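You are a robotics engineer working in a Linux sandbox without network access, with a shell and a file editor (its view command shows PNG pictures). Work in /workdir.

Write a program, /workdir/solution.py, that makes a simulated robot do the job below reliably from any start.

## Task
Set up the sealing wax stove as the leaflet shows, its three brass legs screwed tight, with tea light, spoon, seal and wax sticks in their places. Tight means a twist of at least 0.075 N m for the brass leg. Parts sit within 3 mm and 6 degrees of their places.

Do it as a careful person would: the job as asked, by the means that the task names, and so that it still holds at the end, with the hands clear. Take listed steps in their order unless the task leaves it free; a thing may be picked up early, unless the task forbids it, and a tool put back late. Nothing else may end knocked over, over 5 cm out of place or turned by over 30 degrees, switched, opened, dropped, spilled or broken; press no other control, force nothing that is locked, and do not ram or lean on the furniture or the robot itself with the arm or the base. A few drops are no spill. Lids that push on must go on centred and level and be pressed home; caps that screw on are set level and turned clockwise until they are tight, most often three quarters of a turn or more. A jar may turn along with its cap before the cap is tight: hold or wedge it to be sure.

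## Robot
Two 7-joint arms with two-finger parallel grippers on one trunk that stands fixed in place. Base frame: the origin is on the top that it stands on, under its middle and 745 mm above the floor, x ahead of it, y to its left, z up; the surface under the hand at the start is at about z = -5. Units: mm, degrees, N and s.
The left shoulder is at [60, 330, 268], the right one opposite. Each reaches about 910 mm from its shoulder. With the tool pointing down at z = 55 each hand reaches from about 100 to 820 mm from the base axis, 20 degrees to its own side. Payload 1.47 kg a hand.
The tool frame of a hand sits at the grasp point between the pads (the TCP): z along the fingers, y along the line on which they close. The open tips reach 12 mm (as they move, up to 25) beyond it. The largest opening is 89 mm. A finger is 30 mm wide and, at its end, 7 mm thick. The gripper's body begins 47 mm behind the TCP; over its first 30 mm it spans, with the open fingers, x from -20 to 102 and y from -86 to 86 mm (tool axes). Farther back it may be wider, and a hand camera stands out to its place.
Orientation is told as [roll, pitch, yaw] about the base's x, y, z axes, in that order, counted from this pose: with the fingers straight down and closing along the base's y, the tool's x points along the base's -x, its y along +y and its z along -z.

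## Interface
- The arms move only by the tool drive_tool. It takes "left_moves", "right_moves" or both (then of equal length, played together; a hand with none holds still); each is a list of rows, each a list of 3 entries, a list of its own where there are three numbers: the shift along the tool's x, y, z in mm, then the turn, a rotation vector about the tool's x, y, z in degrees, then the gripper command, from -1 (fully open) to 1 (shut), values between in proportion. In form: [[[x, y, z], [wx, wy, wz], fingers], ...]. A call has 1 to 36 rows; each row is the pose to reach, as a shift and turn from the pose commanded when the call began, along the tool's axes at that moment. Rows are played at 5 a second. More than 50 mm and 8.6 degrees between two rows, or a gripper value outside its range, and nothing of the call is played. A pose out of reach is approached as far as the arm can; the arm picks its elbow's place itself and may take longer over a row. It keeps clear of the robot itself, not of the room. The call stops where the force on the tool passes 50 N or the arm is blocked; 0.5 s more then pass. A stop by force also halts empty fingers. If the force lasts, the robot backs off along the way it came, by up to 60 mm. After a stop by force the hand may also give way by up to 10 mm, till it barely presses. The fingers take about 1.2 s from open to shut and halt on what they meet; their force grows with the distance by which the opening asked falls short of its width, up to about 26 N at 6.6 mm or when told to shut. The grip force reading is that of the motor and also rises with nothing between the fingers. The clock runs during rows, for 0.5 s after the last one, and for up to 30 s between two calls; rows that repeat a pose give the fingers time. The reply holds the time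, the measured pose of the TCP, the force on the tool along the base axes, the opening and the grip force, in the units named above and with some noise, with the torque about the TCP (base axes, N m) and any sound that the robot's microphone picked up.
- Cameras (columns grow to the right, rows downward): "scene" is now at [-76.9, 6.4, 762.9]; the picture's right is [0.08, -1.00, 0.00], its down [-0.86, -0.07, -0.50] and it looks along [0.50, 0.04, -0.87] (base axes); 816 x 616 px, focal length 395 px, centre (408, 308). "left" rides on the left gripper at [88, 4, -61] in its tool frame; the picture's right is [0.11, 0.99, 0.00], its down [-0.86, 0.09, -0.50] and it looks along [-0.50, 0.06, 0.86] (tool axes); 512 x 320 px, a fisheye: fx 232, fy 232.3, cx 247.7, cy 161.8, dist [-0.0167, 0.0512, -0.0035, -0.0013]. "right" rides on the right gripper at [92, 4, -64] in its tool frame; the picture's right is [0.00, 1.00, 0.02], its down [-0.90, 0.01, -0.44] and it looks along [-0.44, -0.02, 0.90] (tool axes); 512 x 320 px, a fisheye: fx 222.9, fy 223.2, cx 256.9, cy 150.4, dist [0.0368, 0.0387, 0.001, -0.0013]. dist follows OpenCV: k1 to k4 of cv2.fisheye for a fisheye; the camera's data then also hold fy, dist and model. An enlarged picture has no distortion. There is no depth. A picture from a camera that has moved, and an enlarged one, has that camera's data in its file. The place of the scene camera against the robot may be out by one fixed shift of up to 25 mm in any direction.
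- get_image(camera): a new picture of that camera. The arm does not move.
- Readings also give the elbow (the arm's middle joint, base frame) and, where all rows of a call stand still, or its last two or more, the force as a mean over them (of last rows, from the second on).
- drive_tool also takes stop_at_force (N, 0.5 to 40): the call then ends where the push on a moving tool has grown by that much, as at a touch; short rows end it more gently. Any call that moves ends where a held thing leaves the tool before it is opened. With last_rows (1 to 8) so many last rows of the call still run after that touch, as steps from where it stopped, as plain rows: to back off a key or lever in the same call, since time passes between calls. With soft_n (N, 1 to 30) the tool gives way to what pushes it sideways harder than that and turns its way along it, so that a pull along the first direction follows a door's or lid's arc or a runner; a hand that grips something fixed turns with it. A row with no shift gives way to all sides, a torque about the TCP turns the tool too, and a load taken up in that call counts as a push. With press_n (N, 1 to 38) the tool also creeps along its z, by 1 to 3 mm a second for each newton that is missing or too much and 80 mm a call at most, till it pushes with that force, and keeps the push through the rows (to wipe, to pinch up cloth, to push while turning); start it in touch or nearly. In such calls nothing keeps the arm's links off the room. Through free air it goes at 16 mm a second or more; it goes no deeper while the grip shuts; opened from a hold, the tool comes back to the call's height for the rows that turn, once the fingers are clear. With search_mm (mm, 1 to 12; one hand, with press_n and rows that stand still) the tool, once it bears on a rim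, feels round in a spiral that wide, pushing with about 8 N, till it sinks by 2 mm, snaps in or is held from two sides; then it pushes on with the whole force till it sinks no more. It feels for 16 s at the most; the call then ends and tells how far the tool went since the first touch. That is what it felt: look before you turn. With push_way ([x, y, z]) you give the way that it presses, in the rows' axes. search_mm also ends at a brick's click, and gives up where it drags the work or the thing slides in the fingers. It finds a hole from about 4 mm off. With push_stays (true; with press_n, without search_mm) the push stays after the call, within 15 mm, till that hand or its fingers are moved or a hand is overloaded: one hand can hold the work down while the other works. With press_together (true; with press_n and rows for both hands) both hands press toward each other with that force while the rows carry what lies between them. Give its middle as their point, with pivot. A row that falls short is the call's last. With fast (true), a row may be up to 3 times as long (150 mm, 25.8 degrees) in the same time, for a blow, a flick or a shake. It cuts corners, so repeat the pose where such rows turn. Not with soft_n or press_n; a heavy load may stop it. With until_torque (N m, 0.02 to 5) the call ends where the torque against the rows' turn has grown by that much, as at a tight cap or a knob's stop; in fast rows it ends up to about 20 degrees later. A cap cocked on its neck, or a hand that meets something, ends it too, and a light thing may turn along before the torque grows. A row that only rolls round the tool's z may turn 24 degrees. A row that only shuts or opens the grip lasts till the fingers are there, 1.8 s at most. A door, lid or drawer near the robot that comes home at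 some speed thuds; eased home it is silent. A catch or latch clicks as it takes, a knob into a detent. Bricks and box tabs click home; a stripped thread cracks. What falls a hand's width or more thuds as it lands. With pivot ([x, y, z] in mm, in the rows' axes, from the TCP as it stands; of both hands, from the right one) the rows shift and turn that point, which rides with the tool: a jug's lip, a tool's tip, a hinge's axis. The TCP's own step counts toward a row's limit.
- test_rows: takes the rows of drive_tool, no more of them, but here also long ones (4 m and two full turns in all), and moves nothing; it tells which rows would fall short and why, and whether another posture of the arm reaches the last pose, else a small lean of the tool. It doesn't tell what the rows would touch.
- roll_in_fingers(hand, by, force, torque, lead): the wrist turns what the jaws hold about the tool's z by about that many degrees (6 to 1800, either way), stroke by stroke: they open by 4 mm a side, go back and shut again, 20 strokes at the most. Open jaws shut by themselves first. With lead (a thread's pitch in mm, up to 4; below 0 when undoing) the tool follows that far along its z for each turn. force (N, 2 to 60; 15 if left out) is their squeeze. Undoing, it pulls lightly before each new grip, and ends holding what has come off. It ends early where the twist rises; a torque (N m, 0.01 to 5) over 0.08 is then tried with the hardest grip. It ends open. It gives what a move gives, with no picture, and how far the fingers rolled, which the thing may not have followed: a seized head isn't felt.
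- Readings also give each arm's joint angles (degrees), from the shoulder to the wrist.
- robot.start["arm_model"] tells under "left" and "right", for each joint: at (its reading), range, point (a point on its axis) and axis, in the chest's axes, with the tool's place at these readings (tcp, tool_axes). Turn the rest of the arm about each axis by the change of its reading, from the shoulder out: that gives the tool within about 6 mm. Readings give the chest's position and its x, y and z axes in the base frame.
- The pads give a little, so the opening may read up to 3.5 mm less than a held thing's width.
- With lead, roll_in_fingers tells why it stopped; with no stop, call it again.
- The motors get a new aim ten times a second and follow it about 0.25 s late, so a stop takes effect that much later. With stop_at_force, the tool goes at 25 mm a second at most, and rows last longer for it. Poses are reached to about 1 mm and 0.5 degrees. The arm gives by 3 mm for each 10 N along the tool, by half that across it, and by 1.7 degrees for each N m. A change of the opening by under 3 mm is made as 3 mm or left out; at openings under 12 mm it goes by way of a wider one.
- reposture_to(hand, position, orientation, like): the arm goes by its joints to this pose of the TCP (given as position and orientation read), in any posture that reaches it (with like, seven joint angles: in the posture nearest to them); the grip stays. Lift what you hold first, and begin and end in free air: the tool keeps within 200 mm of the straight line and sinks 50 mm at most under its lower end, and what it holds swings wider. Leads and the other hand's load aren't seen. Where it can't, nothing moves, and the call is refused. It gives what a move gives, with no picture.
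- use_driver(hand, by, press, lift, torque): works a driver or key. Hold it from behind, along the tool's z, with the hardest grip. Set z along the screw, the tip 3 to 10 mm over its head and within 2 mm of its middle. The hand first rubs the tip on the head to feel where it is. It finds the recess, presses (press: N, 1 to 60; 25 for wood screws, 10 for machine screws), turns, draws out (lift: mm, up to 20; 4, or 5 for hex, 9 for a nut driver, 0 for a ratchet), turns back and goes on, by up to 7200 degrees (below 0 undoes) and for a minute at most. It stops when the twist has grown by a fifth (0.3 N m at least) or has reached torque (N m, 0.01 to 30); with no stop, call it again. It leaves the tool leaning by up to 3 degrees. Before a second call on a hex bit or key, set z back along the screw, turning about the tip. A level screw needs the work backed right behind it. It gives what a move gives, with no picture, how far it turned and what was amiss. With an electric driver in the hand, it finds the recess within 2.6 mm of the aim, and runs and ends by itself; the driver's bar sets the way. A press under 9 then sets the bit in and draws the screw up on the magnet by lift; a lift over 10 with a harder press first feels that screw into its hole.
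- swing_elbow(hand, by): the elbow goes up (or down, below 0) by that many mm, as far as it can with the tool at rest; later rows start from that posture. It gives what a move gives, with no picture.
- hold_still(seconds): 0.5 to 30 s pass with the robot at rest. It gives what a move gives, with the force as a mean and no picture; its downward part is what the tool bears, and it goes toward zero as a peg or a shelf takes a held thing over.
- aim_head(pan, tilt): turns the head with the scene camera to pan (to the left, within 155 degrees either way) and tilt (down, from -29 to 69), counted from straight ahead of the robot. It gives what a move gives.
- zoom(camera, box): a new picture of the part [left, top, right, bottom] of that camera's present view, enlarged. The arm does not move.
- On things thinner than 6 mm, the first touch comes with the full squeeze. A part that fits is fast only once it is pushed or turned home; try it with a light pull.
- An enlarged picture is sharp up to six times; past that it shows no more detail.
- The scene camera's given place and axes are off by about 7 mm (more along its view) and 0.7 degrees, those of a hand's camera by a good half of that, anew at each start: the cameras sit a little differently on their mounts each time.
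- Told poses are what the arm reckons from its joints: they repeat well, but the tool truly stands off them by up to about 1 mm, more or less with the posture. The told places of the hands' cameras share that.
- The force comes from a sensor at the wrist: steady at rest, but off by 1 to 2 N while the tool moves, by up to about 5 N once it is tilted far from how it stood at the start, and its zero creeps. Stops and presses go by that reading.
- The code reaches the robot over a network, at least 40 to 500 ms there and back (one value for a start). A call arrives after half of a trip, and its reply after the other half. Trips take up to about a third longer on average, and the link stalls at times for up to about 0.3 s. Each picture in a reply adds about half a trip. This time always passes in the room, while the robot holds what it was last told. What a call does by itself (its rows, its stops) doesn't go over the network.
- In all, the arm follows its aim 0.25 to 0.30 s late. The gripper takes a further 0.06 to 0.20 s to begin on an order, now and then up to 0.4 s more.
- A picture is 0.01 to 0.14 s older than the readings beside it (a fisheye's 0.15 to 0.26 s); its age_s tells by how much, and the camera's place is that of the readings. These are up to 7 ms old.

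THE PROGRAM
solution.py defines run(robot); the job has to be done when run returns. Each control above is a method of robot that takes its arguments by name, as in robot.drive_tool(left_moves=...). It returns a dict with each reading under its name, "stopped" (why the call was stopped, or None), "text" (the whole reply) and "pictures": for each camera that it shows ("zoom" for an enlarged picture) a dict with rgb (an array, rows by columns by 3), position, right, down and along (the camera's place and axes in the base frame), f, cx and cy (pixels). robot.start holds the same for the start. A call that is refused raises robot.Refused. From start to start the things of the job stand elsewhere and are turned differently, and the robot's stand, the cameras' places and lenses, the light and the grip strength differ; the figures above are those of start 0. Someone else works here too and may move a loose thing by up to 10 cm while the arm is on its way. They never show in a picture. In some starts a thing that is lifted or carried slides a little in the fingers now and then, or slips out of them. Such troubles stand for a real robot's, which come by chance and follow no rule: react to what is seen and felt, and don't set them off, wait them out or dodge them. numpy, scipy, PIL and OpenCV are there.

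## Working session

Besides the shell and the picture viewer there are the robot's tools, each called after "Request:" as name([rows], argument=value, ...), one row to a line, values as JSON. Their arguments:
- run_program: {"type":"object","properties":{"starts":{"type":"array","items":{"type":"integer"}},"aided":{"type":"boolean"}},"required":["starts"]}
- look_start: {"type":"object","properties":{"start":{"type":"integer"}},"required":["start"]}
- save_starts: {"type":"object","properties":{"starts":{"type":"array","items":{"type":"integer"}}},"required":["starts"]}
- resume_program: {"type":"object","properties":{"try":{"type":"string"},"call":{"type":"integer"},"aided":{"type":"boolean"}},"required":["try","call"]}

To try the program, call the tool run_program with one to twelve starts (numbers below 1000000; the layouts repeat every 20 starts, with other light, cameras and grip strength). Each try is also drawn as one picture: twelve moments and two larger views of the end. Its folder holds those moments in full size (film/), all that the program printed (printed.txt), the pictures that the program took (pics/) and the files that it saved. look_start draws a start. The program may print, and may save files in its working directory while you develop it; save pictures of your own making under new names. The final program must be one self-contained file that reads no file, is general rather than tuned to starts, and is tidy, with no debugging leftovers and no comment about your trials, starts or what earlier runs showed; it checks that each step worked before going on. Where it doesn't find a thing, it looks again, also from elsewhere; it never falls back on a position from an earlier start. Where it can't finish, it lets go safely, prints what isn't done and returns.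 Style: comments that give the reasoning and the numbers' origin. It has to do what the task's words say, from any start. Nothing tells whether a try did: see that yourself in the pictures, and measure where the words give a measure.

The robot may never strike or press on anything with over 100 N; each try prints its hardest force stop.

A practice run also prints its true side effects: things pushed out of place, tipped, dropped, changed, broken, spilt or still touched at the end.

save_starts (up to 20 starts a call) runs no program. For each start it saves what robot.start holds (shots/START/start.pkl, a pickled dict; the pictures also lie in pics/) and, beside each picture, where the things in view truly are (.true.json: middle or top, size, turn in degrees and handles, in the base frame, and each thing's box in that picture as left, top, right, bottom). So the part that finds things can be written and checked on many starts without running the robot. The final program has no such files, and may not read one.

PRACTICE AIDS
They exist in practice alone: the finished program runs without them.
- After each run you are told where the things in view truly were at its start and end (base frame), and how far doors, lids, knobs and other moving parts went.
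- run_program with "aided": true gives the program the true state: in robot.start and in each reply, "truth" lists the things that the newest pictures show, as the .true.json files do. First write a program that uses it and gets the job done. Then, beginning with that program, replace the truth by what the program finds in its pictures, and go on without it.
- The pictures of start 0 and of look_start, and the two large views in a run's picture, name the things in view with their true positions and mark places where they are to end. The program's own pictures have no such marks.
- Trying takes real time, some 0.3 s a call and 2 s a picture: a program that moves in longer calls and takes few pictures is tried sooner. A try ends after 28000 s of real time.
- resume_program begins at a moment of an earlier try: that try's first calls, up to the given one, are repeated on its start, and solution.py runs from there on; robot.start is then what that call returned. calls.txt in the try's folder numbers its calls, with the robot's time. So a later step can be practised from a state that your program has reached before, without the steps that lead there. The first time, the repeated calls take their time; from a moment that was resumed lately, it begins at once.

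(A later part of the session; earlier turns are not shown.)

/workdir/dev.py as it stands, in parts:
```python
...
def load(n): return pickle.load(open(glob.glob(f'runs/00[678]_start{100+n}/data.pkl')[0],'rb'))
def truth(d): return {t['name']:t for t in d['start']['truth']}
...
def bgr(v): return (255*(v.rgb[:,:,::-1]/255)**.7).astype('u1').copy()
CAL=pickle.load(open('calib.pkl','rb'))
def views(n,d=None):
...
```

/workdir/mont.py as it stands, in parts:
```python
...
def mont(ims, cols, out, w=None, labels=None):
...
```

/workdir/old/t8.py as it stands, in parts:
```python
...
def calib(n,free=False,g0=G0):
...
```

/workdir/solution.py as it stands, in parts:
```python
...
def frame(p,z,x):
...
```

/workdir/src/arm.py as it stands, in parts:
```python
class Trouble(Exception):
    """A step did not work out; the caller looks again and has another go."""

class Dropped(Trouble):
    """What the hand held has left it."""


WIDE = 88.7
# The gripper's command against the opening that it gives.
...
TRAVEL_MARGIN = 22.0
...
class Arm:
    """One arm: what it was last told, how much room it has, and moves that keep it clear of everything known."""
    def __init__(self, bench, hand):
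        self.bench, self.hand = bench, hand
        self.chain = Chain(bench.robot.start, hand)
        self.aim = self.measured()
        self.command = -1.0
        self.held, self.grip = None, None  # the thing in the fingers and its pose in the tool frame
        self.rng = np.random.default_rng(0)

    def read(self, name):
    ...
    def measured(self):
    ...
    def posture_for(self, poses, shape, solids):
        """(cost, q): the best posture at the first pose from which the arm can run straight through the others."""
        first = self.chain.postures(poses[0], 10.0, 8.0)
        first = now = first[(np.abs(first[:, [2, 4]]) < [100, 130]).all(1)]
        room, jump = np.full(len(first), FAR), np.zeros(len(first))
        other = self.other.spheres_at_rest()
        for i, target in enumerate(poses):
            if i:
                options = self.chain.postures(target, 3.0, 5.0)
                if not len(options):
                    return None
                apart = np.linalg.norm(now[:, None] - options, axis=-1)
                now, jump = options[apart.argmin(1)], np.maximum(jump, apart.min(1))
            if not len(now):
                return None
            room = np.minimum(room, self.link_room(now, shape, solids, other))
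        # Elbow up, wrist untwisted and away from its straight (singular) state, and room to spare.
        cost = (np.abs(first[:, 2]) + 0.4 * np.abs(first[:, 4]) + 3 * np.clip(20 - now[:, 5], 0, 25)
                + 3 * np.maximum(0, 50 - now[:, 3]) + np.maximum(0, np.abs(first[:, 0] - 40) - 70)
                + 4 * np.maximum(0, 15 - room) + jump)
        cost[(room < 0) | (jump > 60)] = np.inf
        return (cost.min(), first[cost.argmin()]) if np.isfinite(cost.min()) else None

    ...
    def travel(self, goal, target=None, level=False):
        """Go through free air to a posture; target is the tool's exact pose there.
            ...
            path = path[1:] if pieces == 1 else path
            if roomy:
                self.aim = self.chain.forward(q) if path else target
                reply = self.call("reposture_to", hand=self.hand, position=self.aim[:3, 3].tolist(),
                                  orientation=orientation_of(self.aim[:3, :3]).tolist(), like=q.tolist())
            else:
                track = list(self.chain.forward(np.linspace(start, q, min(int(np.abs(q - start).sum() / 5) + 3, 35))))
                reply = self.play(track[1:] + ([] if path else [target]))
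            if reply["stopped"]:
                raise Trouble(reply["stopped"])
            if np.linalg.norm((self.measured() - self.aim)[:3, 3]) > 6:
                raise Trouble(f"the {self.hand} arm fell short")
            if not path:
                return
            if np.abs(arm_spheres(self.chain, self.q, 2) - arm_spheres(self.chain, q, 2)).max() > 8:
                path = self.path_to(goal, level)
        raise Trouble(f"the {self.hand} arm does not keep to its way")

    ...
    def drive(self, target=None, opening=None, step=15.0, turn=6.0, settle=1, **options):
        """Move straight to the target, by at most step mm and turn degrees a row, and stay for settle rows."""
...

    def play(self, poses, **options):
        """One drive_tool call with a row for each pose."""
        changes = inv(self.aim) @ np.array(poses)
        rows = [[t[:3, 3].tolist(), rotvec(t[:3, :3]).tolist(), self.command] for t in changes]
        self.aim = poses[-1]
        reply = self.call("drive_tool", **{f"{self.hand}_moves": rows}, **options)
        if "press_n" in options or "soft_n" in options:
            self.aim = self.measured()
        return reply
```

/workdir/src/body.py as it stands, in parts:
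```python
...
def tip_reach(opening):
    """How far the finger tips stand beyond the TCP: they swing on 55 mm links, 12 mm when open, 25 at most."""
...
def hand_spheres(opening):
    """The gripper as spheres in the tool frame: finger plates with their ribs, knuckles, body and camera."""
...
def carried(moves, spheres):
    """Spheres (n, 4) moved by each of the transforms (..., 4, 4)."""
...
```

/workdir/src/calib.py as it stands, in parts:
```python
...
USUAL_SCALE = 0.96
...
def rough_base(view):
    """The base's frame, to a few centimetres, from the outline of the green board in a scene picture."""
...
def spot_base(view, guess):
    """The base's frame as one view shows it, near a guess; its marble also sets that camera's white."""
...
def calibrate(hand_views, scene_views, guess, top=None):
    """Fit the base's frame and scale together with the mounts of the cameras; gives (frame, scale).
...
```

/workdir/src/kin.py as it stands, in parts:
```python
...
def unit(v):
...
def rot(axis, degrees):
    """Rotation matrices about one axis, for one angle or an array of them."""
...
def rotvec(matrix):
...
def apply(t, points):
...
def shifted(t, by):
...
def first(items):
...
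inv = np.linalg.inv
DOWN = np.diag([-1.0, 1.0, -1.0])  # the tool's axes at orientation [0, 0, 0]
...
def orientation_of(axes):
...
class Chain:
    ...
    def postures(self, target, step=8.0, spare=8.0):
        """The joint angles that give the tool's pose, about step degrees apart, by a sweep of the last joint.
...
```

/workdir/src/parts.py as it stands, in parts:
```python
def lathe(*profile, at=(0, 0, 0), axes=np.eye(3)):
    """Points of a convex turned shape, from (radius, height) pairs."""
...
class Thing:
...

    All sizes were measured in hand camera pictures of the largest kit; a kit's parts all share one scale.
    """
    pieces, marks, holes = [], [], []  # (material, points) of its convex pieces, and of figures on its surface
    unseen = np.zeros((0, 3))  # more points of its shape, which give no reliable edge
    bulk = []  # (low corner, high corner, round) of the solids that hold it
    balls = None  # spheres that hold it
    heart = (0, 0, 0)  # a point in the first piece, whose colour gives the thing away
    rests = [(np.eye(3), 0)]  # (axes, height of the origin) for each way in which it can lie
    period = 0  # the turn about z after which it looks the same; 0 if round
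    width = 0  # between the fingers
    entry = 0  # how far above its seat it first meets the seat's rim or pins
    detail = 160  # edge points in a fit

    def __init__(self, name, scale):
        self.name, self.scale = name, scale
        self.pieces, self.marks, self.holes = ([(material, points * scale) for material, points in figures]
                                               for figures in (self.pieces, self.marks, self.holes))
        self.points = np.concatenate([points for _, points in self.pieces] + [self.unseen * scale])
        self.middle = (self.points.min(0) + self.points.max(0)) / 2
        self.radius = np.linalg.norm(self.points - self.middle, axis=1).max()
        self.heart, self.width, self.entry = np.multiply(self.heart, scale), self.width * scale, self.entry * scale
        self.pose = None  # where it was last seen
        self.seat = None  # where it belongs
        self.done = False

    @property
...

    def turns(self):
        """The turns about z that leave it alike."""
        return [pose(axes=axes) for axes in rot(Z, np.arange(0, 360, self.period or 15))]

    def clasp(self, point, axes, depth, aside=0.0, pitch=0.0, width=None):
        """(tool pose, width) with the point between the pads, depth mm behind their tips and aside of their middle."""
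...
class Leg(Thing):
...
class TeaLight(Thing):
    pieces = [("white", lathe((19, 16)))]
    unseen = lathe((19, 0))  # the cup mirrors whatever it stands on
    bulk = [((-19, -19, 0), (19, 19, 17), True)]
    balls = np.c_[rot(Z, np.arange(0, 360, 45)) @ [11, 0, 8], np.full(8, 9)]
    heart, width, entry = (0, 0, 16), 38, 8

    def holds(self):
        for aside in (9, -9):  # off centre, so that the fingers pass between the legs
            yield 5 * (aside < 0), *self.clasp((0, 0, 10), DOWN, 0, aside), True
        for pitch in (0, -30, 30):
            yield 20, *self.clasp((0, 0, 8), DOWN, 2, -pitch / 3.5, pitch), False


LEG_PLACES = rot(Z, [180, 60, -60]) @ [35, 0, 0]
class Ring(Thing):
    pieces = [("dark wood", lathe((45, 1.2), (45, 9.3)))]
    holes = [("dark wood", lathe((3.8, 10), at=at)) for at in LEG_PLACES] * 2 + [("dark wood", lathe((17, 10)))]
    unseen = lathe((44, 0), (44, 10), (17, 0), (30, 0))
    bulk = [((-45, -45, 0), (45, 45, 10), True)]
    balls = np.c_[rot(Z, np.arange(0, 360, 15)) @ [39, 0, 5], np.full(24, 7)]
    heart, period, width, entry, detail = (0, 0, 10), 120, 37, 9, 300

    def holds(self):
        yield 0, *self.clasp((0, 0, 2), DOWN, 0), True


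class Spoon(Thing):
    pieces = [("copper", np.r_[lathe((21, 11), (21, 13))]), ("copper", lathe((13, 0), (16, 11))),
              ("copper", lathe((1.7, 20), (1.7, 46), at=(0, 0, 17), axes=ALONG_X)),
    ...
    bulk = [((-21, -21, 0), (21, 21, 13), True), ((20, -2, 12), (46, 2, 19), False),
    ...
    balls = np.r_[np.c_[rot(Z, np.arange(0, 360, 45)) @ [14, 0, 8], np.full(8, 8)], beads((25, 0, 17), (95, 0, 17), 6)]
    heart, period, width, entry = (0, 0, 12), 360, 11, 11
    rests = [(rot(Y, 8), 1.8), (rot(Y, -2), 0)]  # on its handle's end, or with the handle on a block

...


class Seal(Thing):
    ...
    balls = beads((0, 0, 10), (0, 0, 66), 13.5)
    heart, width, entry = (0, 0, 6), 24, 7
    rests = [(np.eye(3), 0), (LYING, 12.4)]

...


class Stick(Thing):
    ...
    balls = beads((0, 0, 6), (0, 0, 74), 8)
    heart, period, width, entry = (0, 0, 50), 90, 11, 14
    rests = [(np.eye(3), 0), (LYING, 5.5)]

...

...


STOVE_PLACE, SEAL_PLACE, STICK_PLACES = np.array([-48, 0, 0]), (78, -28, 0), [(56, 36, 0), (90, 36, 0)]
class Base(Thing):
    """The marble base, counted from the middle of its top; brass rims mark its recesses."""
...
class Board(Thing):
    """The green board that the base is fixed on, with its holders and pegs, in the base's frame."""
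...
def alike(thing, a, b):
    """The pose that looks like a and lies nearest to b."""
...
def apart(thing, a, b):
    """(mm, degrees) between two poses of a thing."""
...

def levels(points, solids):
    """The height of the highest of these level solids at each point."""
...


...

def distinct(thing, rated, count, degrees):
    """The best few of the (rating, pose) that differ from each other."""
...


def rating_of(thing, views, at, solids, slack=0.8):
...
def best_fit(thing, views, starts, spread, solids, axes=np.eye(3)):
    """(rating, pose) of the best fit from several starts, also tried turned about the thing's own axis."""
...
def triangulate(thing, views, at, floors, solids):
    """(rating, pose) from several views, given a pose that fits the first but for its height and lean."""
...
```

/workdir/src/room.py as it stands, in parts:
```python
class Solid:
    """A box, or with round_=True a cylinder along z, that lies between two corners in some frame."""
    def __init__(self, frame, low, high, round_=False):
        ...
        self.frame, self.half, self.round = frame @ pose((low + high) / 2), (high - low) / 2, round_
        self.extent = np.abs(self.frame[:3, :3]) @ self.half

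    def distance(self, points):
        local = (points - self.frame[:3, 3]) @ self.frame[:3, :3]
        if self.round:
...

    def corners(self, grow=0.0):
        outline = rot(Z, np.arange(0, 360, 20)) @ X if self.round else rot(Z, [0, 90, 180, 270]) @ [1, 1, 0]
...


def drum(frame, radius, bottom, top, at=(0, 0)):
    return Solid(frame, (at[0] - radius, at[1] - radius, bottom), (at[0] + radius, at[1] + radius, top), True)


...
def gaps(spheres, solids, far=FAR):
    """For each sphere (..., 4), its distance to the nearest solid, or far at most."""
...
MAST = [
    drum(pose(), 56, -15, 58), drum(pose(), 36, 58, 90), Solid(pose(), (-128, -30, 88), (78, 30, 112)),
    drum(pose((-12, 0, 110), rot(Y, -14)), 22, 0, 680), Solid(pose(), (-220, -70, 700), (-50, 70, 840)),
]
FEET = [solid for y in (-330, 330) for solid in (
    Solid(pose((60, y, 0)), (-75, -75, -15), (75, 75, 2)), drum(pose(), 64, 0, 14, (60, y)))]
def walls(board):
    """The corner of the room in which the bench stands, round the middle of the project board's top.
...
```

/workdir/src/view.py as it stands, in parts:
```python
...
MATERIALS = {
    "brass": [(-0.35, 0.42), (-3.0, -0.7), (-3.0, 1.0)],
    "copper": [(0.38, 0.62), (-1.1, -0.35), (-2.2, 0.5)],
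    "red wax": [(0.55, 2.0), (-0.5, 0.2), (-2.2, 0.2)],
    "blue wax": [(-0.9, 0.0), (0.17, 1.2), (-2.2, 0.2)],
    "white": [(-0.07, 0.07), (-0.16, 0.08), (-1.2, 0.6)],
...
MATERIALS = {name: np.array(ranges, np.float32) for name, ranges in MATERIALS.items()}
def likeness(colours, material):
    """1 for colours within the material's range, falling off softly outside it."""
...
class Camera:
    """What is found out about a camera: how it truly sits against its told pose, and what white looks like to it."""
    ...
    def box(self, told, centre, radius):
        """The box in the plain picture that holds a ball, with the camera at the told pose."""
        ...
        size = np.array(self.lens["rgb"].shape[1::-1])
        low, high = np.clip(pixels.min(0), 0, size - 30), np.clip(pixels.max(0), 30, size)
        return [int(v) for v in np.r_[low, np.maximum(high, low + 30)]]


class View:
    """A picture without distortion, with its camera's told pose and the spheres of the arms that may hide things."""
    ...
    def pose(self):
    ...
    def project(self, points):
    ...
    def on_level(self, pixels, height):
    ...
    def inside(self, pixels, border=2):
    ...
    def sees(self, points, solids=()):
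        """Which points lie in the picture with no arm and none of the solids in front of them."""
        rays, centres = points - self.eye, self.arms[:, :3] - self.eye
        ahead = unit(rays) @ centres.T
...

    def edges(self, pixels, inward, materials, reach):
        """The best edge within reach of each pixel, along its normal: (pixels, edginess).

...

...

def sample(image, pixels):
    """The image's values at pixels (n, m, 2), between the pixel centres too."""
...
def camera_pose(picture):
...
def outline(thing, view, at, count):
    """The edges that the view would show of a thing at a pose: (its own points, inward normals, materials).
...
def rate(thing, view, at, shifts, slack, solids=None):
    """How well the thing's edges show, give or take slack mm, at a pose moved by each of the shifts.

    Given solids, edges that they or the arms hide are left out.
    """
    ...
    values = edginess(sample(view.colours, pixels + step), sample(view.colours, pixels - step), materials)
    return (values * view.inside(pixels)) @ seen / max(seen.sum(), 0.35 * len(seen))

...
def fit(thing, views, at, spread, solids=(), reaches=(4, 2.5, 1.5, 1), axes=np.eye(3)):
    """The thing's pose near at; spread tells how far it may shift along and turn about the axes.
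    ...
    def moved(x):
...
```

View /workdir/pics/m.png

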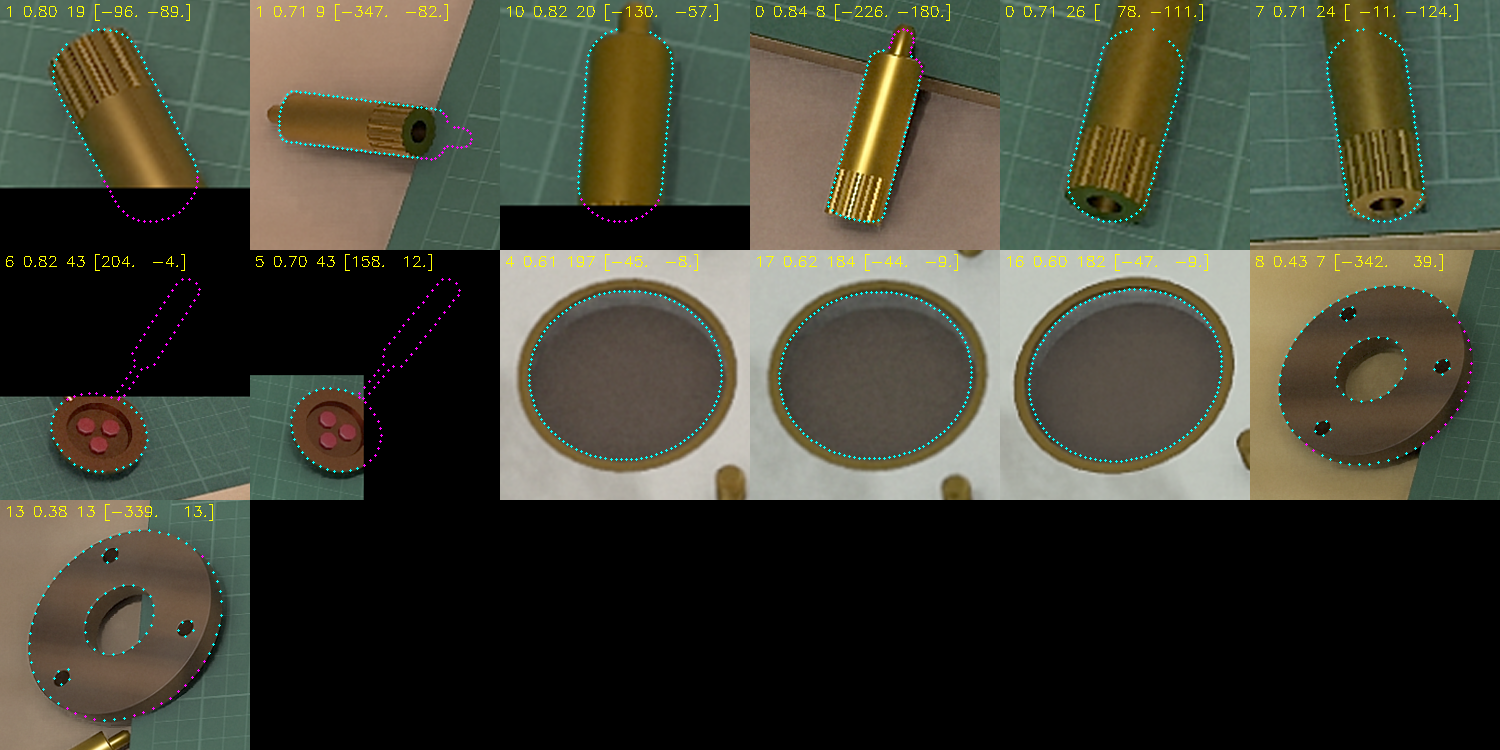

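```bash
cd /workdir && cat > v8.py <<'E'
from dev import *
ims=[]
for n in range(20):
    d=load(n); c=CAL[n]; T=truth(d); s=c['s']; B=inv(c['F']@pose([0,20*s,-22*s]))
    P=np.array([apply(B,t['centre']) for t in d['start']['truth'] if t['name'][:3] not in('lea','gre','mar')])
    print(n,'%.2f'%s,apply(B,T['leaflet']['centre']).round(),T['leaflet']['yaw']-T['marble stove base']['yaw'],'tea',apply(B,T['tea light']['centre']).round(),'span',P.min(0)[:2].round(),P.max(0)[:2].round())
    if n in(4,0,2):
        d,c,V=views(n); ims+=[bgr(v) for v in V if v.tag=='tea light'][:1]+[bgr(V[0])[:,100:716]]
mont(ims,6,'pics/m.png',300)
E
python v8.py
```

```text
0 0.99 [  0. 269. 121.] 0.0 tea [-130.  131.    8.] span [-306. -175.] [284. 131.]
1 0.93 [ -1. 273. 122.] -1.0 tea [-163.  -48.    8.] span [-329. -179.] [266. 114.]
2 0.95 [ -1. 270. 121.] 0.0 tea [ 54. 130.   7.] span [-291. -137.] [290. 130.]
3 0.94 [-24. 268. 121.] -1.0 tea [ 9. 83.  7.] span [-292. -203.] [270.  83.]
4 0.93 [ -1. 269. 121.] 0.0 tea [ 46. 146.   7.] span [-335. -187.] [269. 146.]
5 0.93 [ -6. 263. 121.] 0.0 tea [ 18. 107.   7.] span [-341. -178.] [266. 107.]
6 0.98 [ -1. 270. 121.] 0.0 tea [13. 91.  8.] span [-274. -181.] [268.  91.]
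7 0.95 [  9. 277. 121.] -1.0 tea [ 33. 117.   7.] span [-253. -180.] [270. 117.]
8 0.94 [ 15. 276. 121.] 1.0 tea [-59. 135.   7.] span [-339. -206.] [294. 135.]
9 0.98 [ -4. 274. 121.] 2.0 tea [-155.   48.    8.] span [-307. -205.] [282.  57.]
10 0.95 [  9. 271. 121.] -1.0 tea [  2. 113.   8.] span [-305. -178.] [274. 113.]
11 0.97 [ -1. 270. 121.] 0.0 tea [-111.  107.    7.] span [-288. -176.] [276. 107.]
12 0.97 [  0. 271. 121.] -1.0 tea [-116.  139.    7.] span [-293. -226.] [277. 139.]
13 1.00 [ -0. 269. 121.] 0.0 tea [-79.  70.   8.] span [-354. -152.] [273.  70.]
14 0.97 [  0. 270. 121.] 0.0 tea [-135.   61.    7.] span [-241. -149.] [279. 118.]
15 0.96 [ 14. 277. 122.] 0.0 tea [-42.  70.   8.] span [-309. -180.] [275.  96.]
16 0.98 [  0. 270. 120.] 0.0 tea [-214.   38.    7.] span [-264. -177.] [310. 120.]
17 0.93 [ 39. 276. 121.] 0.0 tea [-226.  -10.    7.] span [-296. -190.] [267.  39.]
18 0.97 [ 19. 271. 121.] -1.0 tea [-80.  83.   8.] span [-293. -141.] [276. 105.]
19 0.93 [-74. 269. 121.] -1.0 tea [-99.  90.   7.] span [-334. -119.] [266.  90.]
```

View /workdir/pics/m.png

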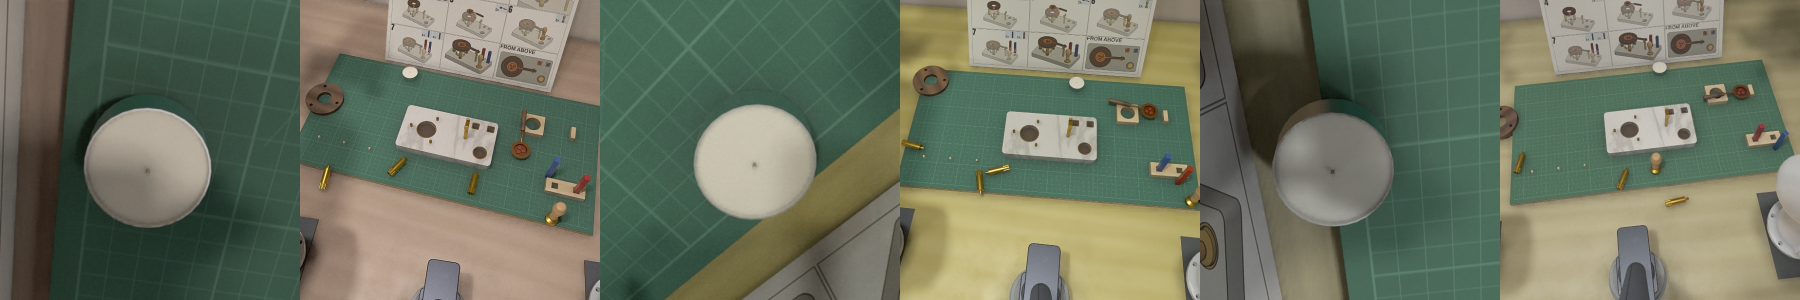

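```bash
cd /workdir && python - <<'E'
p='src/view.py'; s=open(p).read()
a=s.index("        rays, centres = points - self.eye"); b=s.index("    def edges(")
s=s[:a]+"        return self.inside(self.project(points), 4) & in_sight(self.eye, points, self.arms, solids)\n\n"+s[b:]
s=s.replace('''def sample(image''','''def in_sight(eye, points, spheres, solids=()):
    """Which points have neither a sphere nor a solid between them and the eye."""
    rays, centres = points - eye, spheres[:, :3] - eye
    ahead = unit(rays) @ centres.T
    along = np.clip(ahead, 0, np.linalg.norm(rays, axis=1)[:, None])
    covered = (centres**2).sum(1) - 2 * along * ahead + along**2 < spheres[:, 3] ** 2
    covered &= np.linalg.norm(centres, axis=1) > spheres[:, 3] + 20  # not by the camera's own housing
    steps = np.r_[2:30:2, 30:130:5, 130:900:15]
    probes = points[:, None] - unit(rays)[:, None] * steps[steps < np.linalg.norm(rays[0]) * 0.8][:, None]
    return ~covered.any(1) & (gaps(np.concatenate([probes, 0 * probes[..., :1]], -1), solids, 1.0) > 0).all(1)


def sample(image''')
s=s.replace("@ seen / max(seen.sum(), 0.35 * len(seen))","@ seen / (0.8 * seen.sum() + 0.2 * len(seen))").replace("hide are left out.","hide count only a little against it.")
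s=s.replace('''        low, high = np.clip(pixels.min(0), 0, size - 30), np.clip(pixels.max(0), 30, size)
        return [int(v) for v in np.r_[low, np.maximum(high, low + 30)]]''','''        span = np.clip(np.ptp(pixels, axis=0), 104, size)  # a smaller box would be enlarged past its sharpness
        low = np.clip((pixels.min(0) + pixels.max(0) - span) / 2, 0, size - span)
        return [int(v) for v in np.r_[low, low + span]]''')
open(p,'w').write(s)

p='src/parts.py'; s=open(p).read()
a=s.index("def levels("); b=s.index("def distinct(")
s=s[:a]+'''def levels(points, floors, grow=0.0):
    """The height of the highest floor at each point, with the floors' edges moved out by grow."""
    height = np.full(len(points), -99.0)
    for floor in floors:
        over = floor.distance(np.c_[points[:, :2], np.full(len(points), floor.frame[2, 3])]) < grow
        height = np.maximum(height, np.where(over, floor.top, -99))
    return height


def search(thing, view, floors, solids, count=3):
    """The likeliest poses of a thing that rests on one of the floors, as (rating, pose), the best first.

    Wherever the colour of its heart shows, its outline is tried in every way that it can lie; the best are fitted.
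    """
    solids = [solid for solid in solids if solid not in floors]
    scale = view.scale(view.on_level(np.array(view.rgb.shape[1::-1]) / 2, floors[0].top))
    span = min(np.ptp(thing.pieces[0][1][:, 0]), 60)
    share = cv2.blur(likeness(view.colours, MATERIALS[thing.pieces[0][0]]), (int(0.8 * span * scale) + 1,) * 2)
    step = max(int(2.5 * scale), 1)
    seeds = np.argwhere(share[::step, ::step] > thing.heart_share)[:, ::-1] * step
    tried = []
    for (axes, height), floor in product(thing.rests, floors):
        rest = pose(Z * height * thing.scale, axes)
        heart = apply(rest, thing.heart)
        places = view.on_level(seeds, floor.top + heart[2])
        places = places[(levels(places, floors, -6) <= floor.top) & (levels(places, floors, 6) >= floor.top)]
        if len(places):
            places = places[view.sees(places, solids)]
        period = thing.period if axes[2, 2] > 0.5 else 360
        cells = (places[:, :2] // 50) @ [1, 1000]
        for cell in np.unique(cells):
            group = places[cells == cell]
            for yaw in np.arange(0, period or 1, 6 if thing.radius > 42 else 10):
                at = pose(group.mean(0), rot(Z, yaw)) @ shifted(rest, -heart)
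                ratings = rate(thing, view, at, group - group.mean(0), 2.2)
                tried += [(ratings[i], shifted(at, group[i] - group.mean(0))) for i in np.argsort(-ratings)[:2]]
    fitted = []
    for _, at in distinct(thing, tried, 3 * count + 3, 20):
        for doubt, spread in ((0, (10, 10, 0.1, 0.3, 0.3, 15)), (0.06, (10, 10, 1, 6, 6, 15))):  # flat, or leaning
            at = fit(thing, [view], at, spread, solids, (5, 3, 2, 1))
            core = carried(shifted(at, 8 * Z), thing.spheres()) * [1, 1, 1, 0]
            if gaps(core, solids).min() > -3 and thing.plausible(view, at):
                fitted.append((rating_of(thing, [view], at, solids, 1.0) - doubt, at))
    return distinct(thing, fitted, 2 * count, 20)


'''+s[b:]
s=s.replace("    rests = [(np.eye(3), 0)]  #","    heart_share = 0.4  # how much of the picture round the heart has that colour at least\n    sure = 0.5  # the rating of its edges that chance does not reach\n    rests = [(np.eye(3), 0)]  #")
s=s.replace('''    def turns(self):''','''    def plausible(self, view, at):
        return True

    def turns(self):''')
s=s.replace('''    heart, width, entry = (0, 0, 16), 38, 8
''','''    heart, width, entry = (0, 0, 16), 38, 8

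    def plausible(self, view, at):
        """Its empty recess has the same outline, but is darker than the marble round it."""
        circles = apply(at, lathe((11, 16), (27, 16)) * self.scale)
        inner, outer = np.median(sample(view.colours, view.project(circles).reshape(2, -1, 2))[..., 2], 1)
        return inner > outer - 0.3
''')
s=s.replace("    heart, width, entry = (0, 0, 6), 24, 7\n","    heart, heart_share, sure, width, entry = (0, 0, 6), 0.15, 0.42, 24, 7\n")
s=s.replace("    heart, period, width, entry = (0, 0, 50), 90, 11, 14\n","    heart, sure, period, width, entry = (0, 0, 50), 0.42, 90, 11, 14\n")
s=s.replace("    heart, period, width, entry = (0, 0, 12), 360, 11, 11\n","    heart, heart_share, sure, period, width, entry = (0, 0, 12), 0.25, 0.42, 360, 11, 11\n")
s=s.replace('''    heart, period, width, entry, detail = (0, 0, 10), 120, 37, 9, 300

    def holds(self):
        yield 0, *self.clasp((0, 0, 2), DOWN, 0), True
''','''    heart, sure, period, entry, detail = (0, 0, 10), 0.25, 120, 9, 300

    def holds(self):
        """By its rim. Where that is too wide for the jaws, the pads' edges take it by a chord beside its middle."""
        radius = 45 * self.scale
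        half = min(radius, WIDE / 2 - 1.3)
        aside = 15 + np.sqrt(radius**2 - half**2) if half < radius else 0
        for yaw in range(0, 120, 15):
            yield 0, *self.clasp((0, 0, 1.5), DOWN @ rot(Z, yaw), 0, aside, width=2 * half), True
''')
open(p,'w').write(s)

p='src/room.py'; s=open(p).read()
s=s.replace("@ self.half\n\n","@ self.half\n        self.top = self.frame[2, 3] + self.extent[2]\n\n",1)
a=s.index("    def corners("); b=s.index("def drum(")
s=s[:a].rstrip()+"\n\n\n"+s[b:]
open(p,'w').write(s)

p='src/arm.py'; s=open(p).read()
s=s.replace("        self.rng = np","        self.camera = Camera(hand, bench.robot.start[\"pictures\"][hand])\n        self.bracket = inv(self.aim) @ camera_pose(self.camera.lens)  # the camera's told pose in the tool frame\n        self.rng = np")
s=s.replace("first = self.chain.postures(poses[0], 10.0, 8.0)\n        first = now = first[(np.abs(first[","start = self.chain.postures(poses[0], 10.0, 8.0)\n        start = now = start[(np.abs(start[").replace("len(first)","len(start)").replace("first[","start[")
s=s.replace('''        if reply["stopped"]:
            self.aim = self.measured()
        return reply
''','''        if reply["stopped"]:
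            self.aim = self.measured()
        if self.held and self.opening < 3:
            lost, self.held.pose, self.held = self.held, None, None
            raise Trouble(f"the {lost.name} slipped out of the fingers")
        return reply
''').replace('''class Dropped(Trouble):
    """What the hand held has left it."""


''','')
open(p,'w').write(s)
E
cat > src/bench.py <<'E'


class Bench:
    """The robot at its bench: what it knows of the things there, and how it looks for them."""

    def __init__(self, robot):
        self.robot, self.readings = robot, dict(robot.start)
        self.arms = [Arm(self, "left"), Arm(self, "right")]
        self.camera = Camera("scene", robot.start["pictures"]["scene"])
        self.things = []

    def call(self, name, **arguments):
        try:
            reply = getattr(self.robot, name)(**arguments)
        except self.robot.Refused as refusal:
            note("REFUSED", name, refusal)  # DEV
            raise Trouble(str(refusal)) from None
        self.readings.update(reply)
        trace(self, name, arguments, reply)  # DEV
        return reply

    def lay_out(self, frame, scale):
        self.base, self.board = Base("base", scale), Board("board", scale)
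        self.base.pose = self.board.pose = frame
        board, base = self.board.solids(), self.base.solids()
        self.floors = [board[0], board[-1], base[0]]
        self.fixed = MAST + FEET + walls(frame @ pose((0, 20 * scale, -22 * scale))) + board + base

    def on_base(self, points):
        """Points of the base's frame, at the kit's scale, in the robot's."""
        return apply(self.base.pose, np.multiply(points, self.base.scale))

    def solids(self, but=None):
        """All that the hand must keep off. Until the parts are known, that is a layer as tall as the tallest."""
        if not self.things:
            return self.fixed + [Solid(self.base.pose, (-600, -400, -40), (600, 200, 60))]
        return self.fixed + [solid for thing in self.known(but) for solid in thing.solids()]

    def known(self, but=None):
        return [thing for thing in self.things if thing.pose is not None and thing is not but]

    def look(self, arm, centre, radius):
        """An enlarged view of a ball, by an arm's camera or, with None, by the scene camera."""
        if arm:
            arm.call("hold_still", seconds=0.5)  # a picture is up to a quarter second older than the readings
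        camera = arm.camera if arm else self.camera
        told = arm.measured() @ arm.bracket if arm else camera_pose(camera.lens)
        reply = self.call("zoom", camera=camera.name, box=camera.box(told, centre, radius))
        return View(reply["pictures"]["zoom"], camera, np.concatenate([each.spheres() for each in self.arms]))

    def rest(self):
        """Both arms out of the way; where one blocks the other's way, the other goes first."""
        left, right = self.arms
        try:
            right.rest()
        except Trouble:
            left.rest()
            right.rest()
        left.rest()

    def hover(self, points, unlike=(), distance=205, arms=None, but=None):
        """Bring a hand's camera to where it sees the points, from another side than the views in unlike."""
        centre, solids, blinds = points.mean(0), self.solids(), self.solids(but)
        options = []
        for arm in arms or self.arms:
            shape, now = arm.shape(), arm.measured()
            away = unit((centre - arm.chain.point[0]) * [1, 1, 0])
            for yaw, farther, lean in product(range(0, 360, 30), (0, 60, 130), (0, -18, 18)):
                axes = rot(Z, yaw) @ DOWN @ rot(Y, lean)
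                eye = centre - axes @ arm.bracket[:3, 2] * (distance + farther)
                tool = pose(eye - axes @ arm.bracket[:3, 3], axes)
                if gaps(carried(tool, shape), solids).min() < TRAVEL_MARGIN:
                    continue
                cost = (0.15 * farther + 0.6 * abs(lean) + 0.05 * (centre - arm.chain.point[0]) @ away
                        + 0.02 * np.linalg.norm((tool - now)[:3, 3]) + 2 * np.linalg.norm((tool - now)[:3, :3])
                        + 80 * (1 - in_sight(eye, points, np.zeros((0, 4)), blinds).mean())
                        + sum(250 * max(0, unit(eye - centre) @ unit(view.eye - centre) - 0.75) for view in unlike))
                options.append((cost, arm, [tool]))
        choice = cheapest(options, lambda arm, way: arm.posture_for(way, arm.shape(), solids))
        if not choice:
            raise Trouble("no hand can look there")
        _, q, arm, way = choice
        arm.other.rest()
        arm.travel(q, way[0])
        return arm

    def set_up(self):
        """Find the base, calibrate the three cameras on it, and find the parts."""
        view = View(self.camera.lens, self.camera)
        self.lay_out(spot_base(view, rough_base(view)), USUAL_SCALE)
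        self.rest()
        scene = [self.look(None, self.on_base((0, 0, 0)), radius) for radius in (330, 150)]
        self.lay_out(spot_base(scene[0], rough_base(scene[0])), USUAL_SCALE)
        views = []
        for arm in self.arms:
            # Over both ends of the base, or a camera's twist could not be told from the base's.
            for x, distance in ((-70, 205), (70, 205), (0, 270), (0, 205)):
                own = [view for view in views if view.camera is arm.camera]
                self.hover(self.on_base([(x, 0, 0)]), own, distance, [arm])
                views.append(self.look(arm, self.on_base((0, 0, 0)), 135))
        self.lay_out(*calibrate(views, scene, self.base.pose))
        note("calib", self.base.pose[:3, 3], self.base.scale)  # DEV
        self.things = unpack(self.base)
        self.survey()
        top = np.mean([self.feel_base(arm) for arm in self.arms])
        self.lay_out(*calibrate(views, scene, self.base.pose, top))
        note("calib", self.base.pose[:3, 3], self.base.scale)  # DEV
        self.things = unpack(self.base)
        self.survey()
        self.sweep()

    def feel_base(self, arm):
        """The height of the base's top, by a light touch of the finger tips on a bare corner of it."""
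        opening, solids = 14.0, self.solids()
        shape, options = hand_spheres(opening), []
        for place, yaw in product(((-80, -34, 0), (-80, 34, 0), (5, -34, 0), (5, 34, 0)), (0, 180)):
            tool = pose(self.on_base(place) + Z * tip_reach(opening), self.base.pose[:3, :3] @ rot(Z, yaw) @ DOWN)
            room = gaps(carried(shifted(tool, 12 * Z), shape), solids).min()
            options += [(40 - 3 * room, arm, [shifted(tool, 95 * Z), tool])] * int(room > 4)
        choice = cheapest(options, lambda _, way: arm.posture_for(way, shape, solids))
        if not choice:
            raise Trouble("no room to touch the base")
        _, q, _, (above, tool) = choice
        arm.other.rest()
        arm.travel(q, above)
        arm.drive(opening=opening)
        arm.drive(shifted(tool, 13 * Z), step=10)
        if not arm.touch(shifted(tool, -12 * Z)):
            raise Trouble("the base is not where it was seen")
        top = arm.measured()[2, 3] - tip_reach(arm.opening)
        note("felt", arm.hand, top)  # DEV
        arm.drive(above)
        arm.drive(opening=WIDE)
        return top

    def lost(self):
        return [thing for thing in self.things if thing.pose is None and all(a.held is not thing for a in self.arms)]

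    def taken(self, thing, view, at):
        """Whether what shows at this pose is some other, known part."""
        middle = view.project(apply(at, thing.middle)).tolist()
        for other in self.known(thing):
            if {material for material, _ in other.pieces} & {thing.pieces[0][0]}:
                hull = cv2.convexHull(view.project(apply(other.pose, other.points)).astype(np.float32))
                if cv2.pointPolygonTest(hull, middle, False) > 0:
                    return True
        return False

    def pick_out(self, views):
        """Give each lost part its best pose in these views, the clearest sightings first."""
        kinds = {thing.name: thing for thing in self.lost()}.values()
        sightings = [(rating - kind.sure, kind.name, view, at) for kind in kinds for view in views
                     for rating, at in search(kind, view, self.floors, self.solids(), 3 if type(kind) is Leg else 1)]
        for margin, name, view, at in sorted(sightings, key=first, reverse=True):
            thing = next((thing for thing in self.lost() if thing.name == name), None)
            if thing and margin > 0.05 and not self.taken(thing, view, at):
                if all(np.linalg.norm(apply(at, thing.middle) - place) > 12 for place in thing.not_at):
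                    thing.pose = at
                    judge(self, "found", thing, [view], at, margin + thing.sure)  # DEV

    def survey(self):
        """Look for the lost parts with the scene camera, over the board and the bench round it."""
        self.rest()
        self.pick_out([self.look(None, self.on_base((x, y, 0)), 155) for x in (-310, 0, 310) for y in (-170, 70)])

    def sweep(self):
        """Look for parts that are still lost with the hands' cameras, first where the scene camera cannot see."""
        grid = np.array(list(product(range(-520, 521, 40), range(-380, 161, 40), [-15])))
        points, spheres = self.on_base(grid), np.concatenate([arm.spheres() for arm in self.arms])
        hidden = ~in_sight(camera_pose(self.camera.lens)[:3, 3], points, spheres + [0, 0, 0, 15], self.solids())
        off_board = np.maximum(self.floors[0].distance(points), 0)
        odds = (0.15 + hidden) * np.exp(-off_board / 70) * (points[:, 0] > 0) * (off_board < 200)
        close = np.linalg.norm(points[:, None] - points, axis=-1) < 100
        for _ in range(24):
            if not self.lost() or not odds.any():
                break
            best = ((close @ odds) * (odds > 0)).argmax()
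            try:
                view = self.look(self.hover(points[close[best] & (odds > 0)], distance=290), points[best], 150)
                odds[view.sees(points, self.solids()) & view.inside(view.project(points), 70)] = 0
                self.pick_out([view])
            except Trouble:
                odds[close[best]] *= 0.3
            odds[best] = 0

    def check_others(self, but):
        """Notice from one scene picture whether any other loose part has left its place, and find it again."""
        view = self.look(None, self.on_base((0, -40, 0)), 330)
        for thing in self.known(but):
            solids = self.solids(thing)
            if not thing.done and view.sees(carried(thing.pose, thing.spheres())[:, :3], solids).mean() > 0.8:
                if rating_of(thing, [view], thing.pose, solids, 3) < 0.6 * thing.sure:
                    note("gone", thing.name)  # DEV
                    thing.pose = None
                    self.survey()

    def locate(self, thing):
        """Measure a part's pose, and its neighbours', from two close views."""
        for _ in range(5):
            if thing.pose is None:
                self.survey()
                self.sweep()
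            if thing.pose is None:
                thing.not_at = []
                raise Trouble(f"the {thing.name} is nowhere to be seen")
            solids, points = self.solids(thing), carried(thing.pose, thing.spheres())[:, :3]
            views = []
            for _ in range(2):
                arm = self.hover(points, views, but=thing)
                views.append(self.look(arm, thing.centre, thing.radius + 45))
            found = [triangulate(thing, pair, at, self.floors, solids) for pair in (views, views[::-1])
                     for _, at in search(thing, pair[0], self.floors, solids, 1)]
            found.append(triangulate(thing, views, thing.pose, self.floors, solids))
            found = [(rating, at) for rating, at in found if not self.taken(thing, views[1], at)
                     and thing.plausible(views[1], at) and rating_of(thing, views[1:], at, solids) > 0.7 * thing.sure]
            rating, at = max(found, key=first, default=(0, thing.pose))
            judge(self, "locate", thing, views, at, rating)  # DEV
            if rating < thing.sure:
                thing.not_at.append(thing.centre)
                thing.pose = None
                self.pick_out([self.look(arm, points.mean(0), 150)])
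                continue
            moved, thing.pose = apart(thing, at, thing.pose)[0], at
            if moved > 35:  # it lies at the border of these views
                continue
            for other in self.known(thing):
                if not other.done and np.linalg.norm(other.centre - thing.centre) < thing.radius + 40:
                    rating, at = triangulate(other, views, other.pose, self.floors, self.solids(other))
                    if rating > other.sure and not self.taken(other, views[1], at):
                        other.pose = at
            return
        raise Trouble(f"the {thing.name} does not show clearly")


def cheapest(options, posture_for):
    """(cost, q, arm, way, ...) for the best of the options (cost, arm, way, ...) that its arm has a posture for."""
    found = []
    for cost, arm, way, *more in sorted(options, key=first)[:150]:
        if len(found) > 7 or found and cost > min(map(first, found)) - 2:
            break
        posture = posture_for(arm, way)
        if posture:
            found.append((cost + 0.2 * posture[0], posture[1], arm, way, *more))
    return min(found, key=first, default=None)


def unpack(base):
    """The parts in the leaflet's order, each with its seat on the base."""
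    s = base.scale
    kit = [(Leg("brass leg", s), STOVE_PLACE + place) for place in LEG_PLACES] + [
        (TeaLight("tea light", s), STOVE_PLACE - 8 * Z),
        (Ring("stove ring", s), STOVE_PLACE + 45 * Z),  # on the legs' shoulders
        (Spoon("spoon", s), STOVE_PLACE + 44 * Z),  # its flange on the ring, its handle in the fork
        (Seal("seal", s), SEAL_PLACE - Seal.entry * Z),
        (Stick("red", s), STICK_PLACES[0] - Stick.entry * Z),
        (Stick("blue", s), STICK_PLACES[1] - Stick.entry * Z),
    ]
    for thing, place in kit:
        thing.seat = base.pose @ pose(place * s)
    return [thing for thing, _ in kit]
E
cat > src/job.py <<'E'


def leeway(bench, thing, ways, width):
    """For each way of the hand, (cost, opening): the widest opening round this width that leaves room to spare."""
    ways = np.array(ways)
    ways = np.concatenate([ways, (ways[:, 1:] + ways[:, :-1]) / 2], 1)
    others = [solid for solid in bench.solids(thing) if solid not in bench.floors]
    openings, costs = np.minimum(width + np.array([16, 8, 4.5]), WIDE), []
    for opening, price in zip(openings, (0, 5, 14)):
        shape = np.r_[hand_spheres(opening), hand_spheres(width)]
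        shape[shape[:, 3] > 12, 3] += 3  # the gripper's body is known less well than its fingers
        spheres = carried(ways, shape)
        room, floor = gaps(spheres, others, 8.0).min((1, 2)), gaps(spheres, bench.floors, 2.0).min((1, 2))
        costs.append(np.where((room > 0.8) & (floor > 0.5), price + 0.8 * (8 - room) ** 2, np.inf))
    return zip(np.min(costs, 0), openings[np.argmin(costs, 0)])


def picks(bench, thing):
    """(cost, way, grip, width, opening, fit for seating) for each hold that the hand has room for, the best first."""
    if not thing.upright:
        thing.pose = alike(thing, thing.pose, pose(axes=np.array([Z, np.cross(thing.pose[:3, 2], Z), 0 * Z]).T))
    top = apply(thing.pose, thing.points)[:, 2].max()
    found = []
    for cost, hold, width, seats in thing.holds():
        tools = [tool for tool in thing.pose @ np.array(thing.turns()) @ hold
                 if tool[2, 2] < -0.42 and abs(tool[2, 1]) < 0.53]
        ways = []
        for tool in tools:
            # Out between the pads until the tips clear the part, then back along the fingers.
            up = unit(Z - tool[:3, 1] * tool[2, 1])
            tips = apply(tool, [(x, 0, tip_reach(width)) for x in (-16, 16)])[:, 2].min()
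            near = shifted(tool, up * max(top - tips + 5, 18))
            ways.append([shifted(near, 25 * Z - 40 * tool[:3, 2]), near, tool])
        for way, (price, opening) in zip(ways, leeway(bench, thing, ways, width) if ways else []):
            if price < np.inf:
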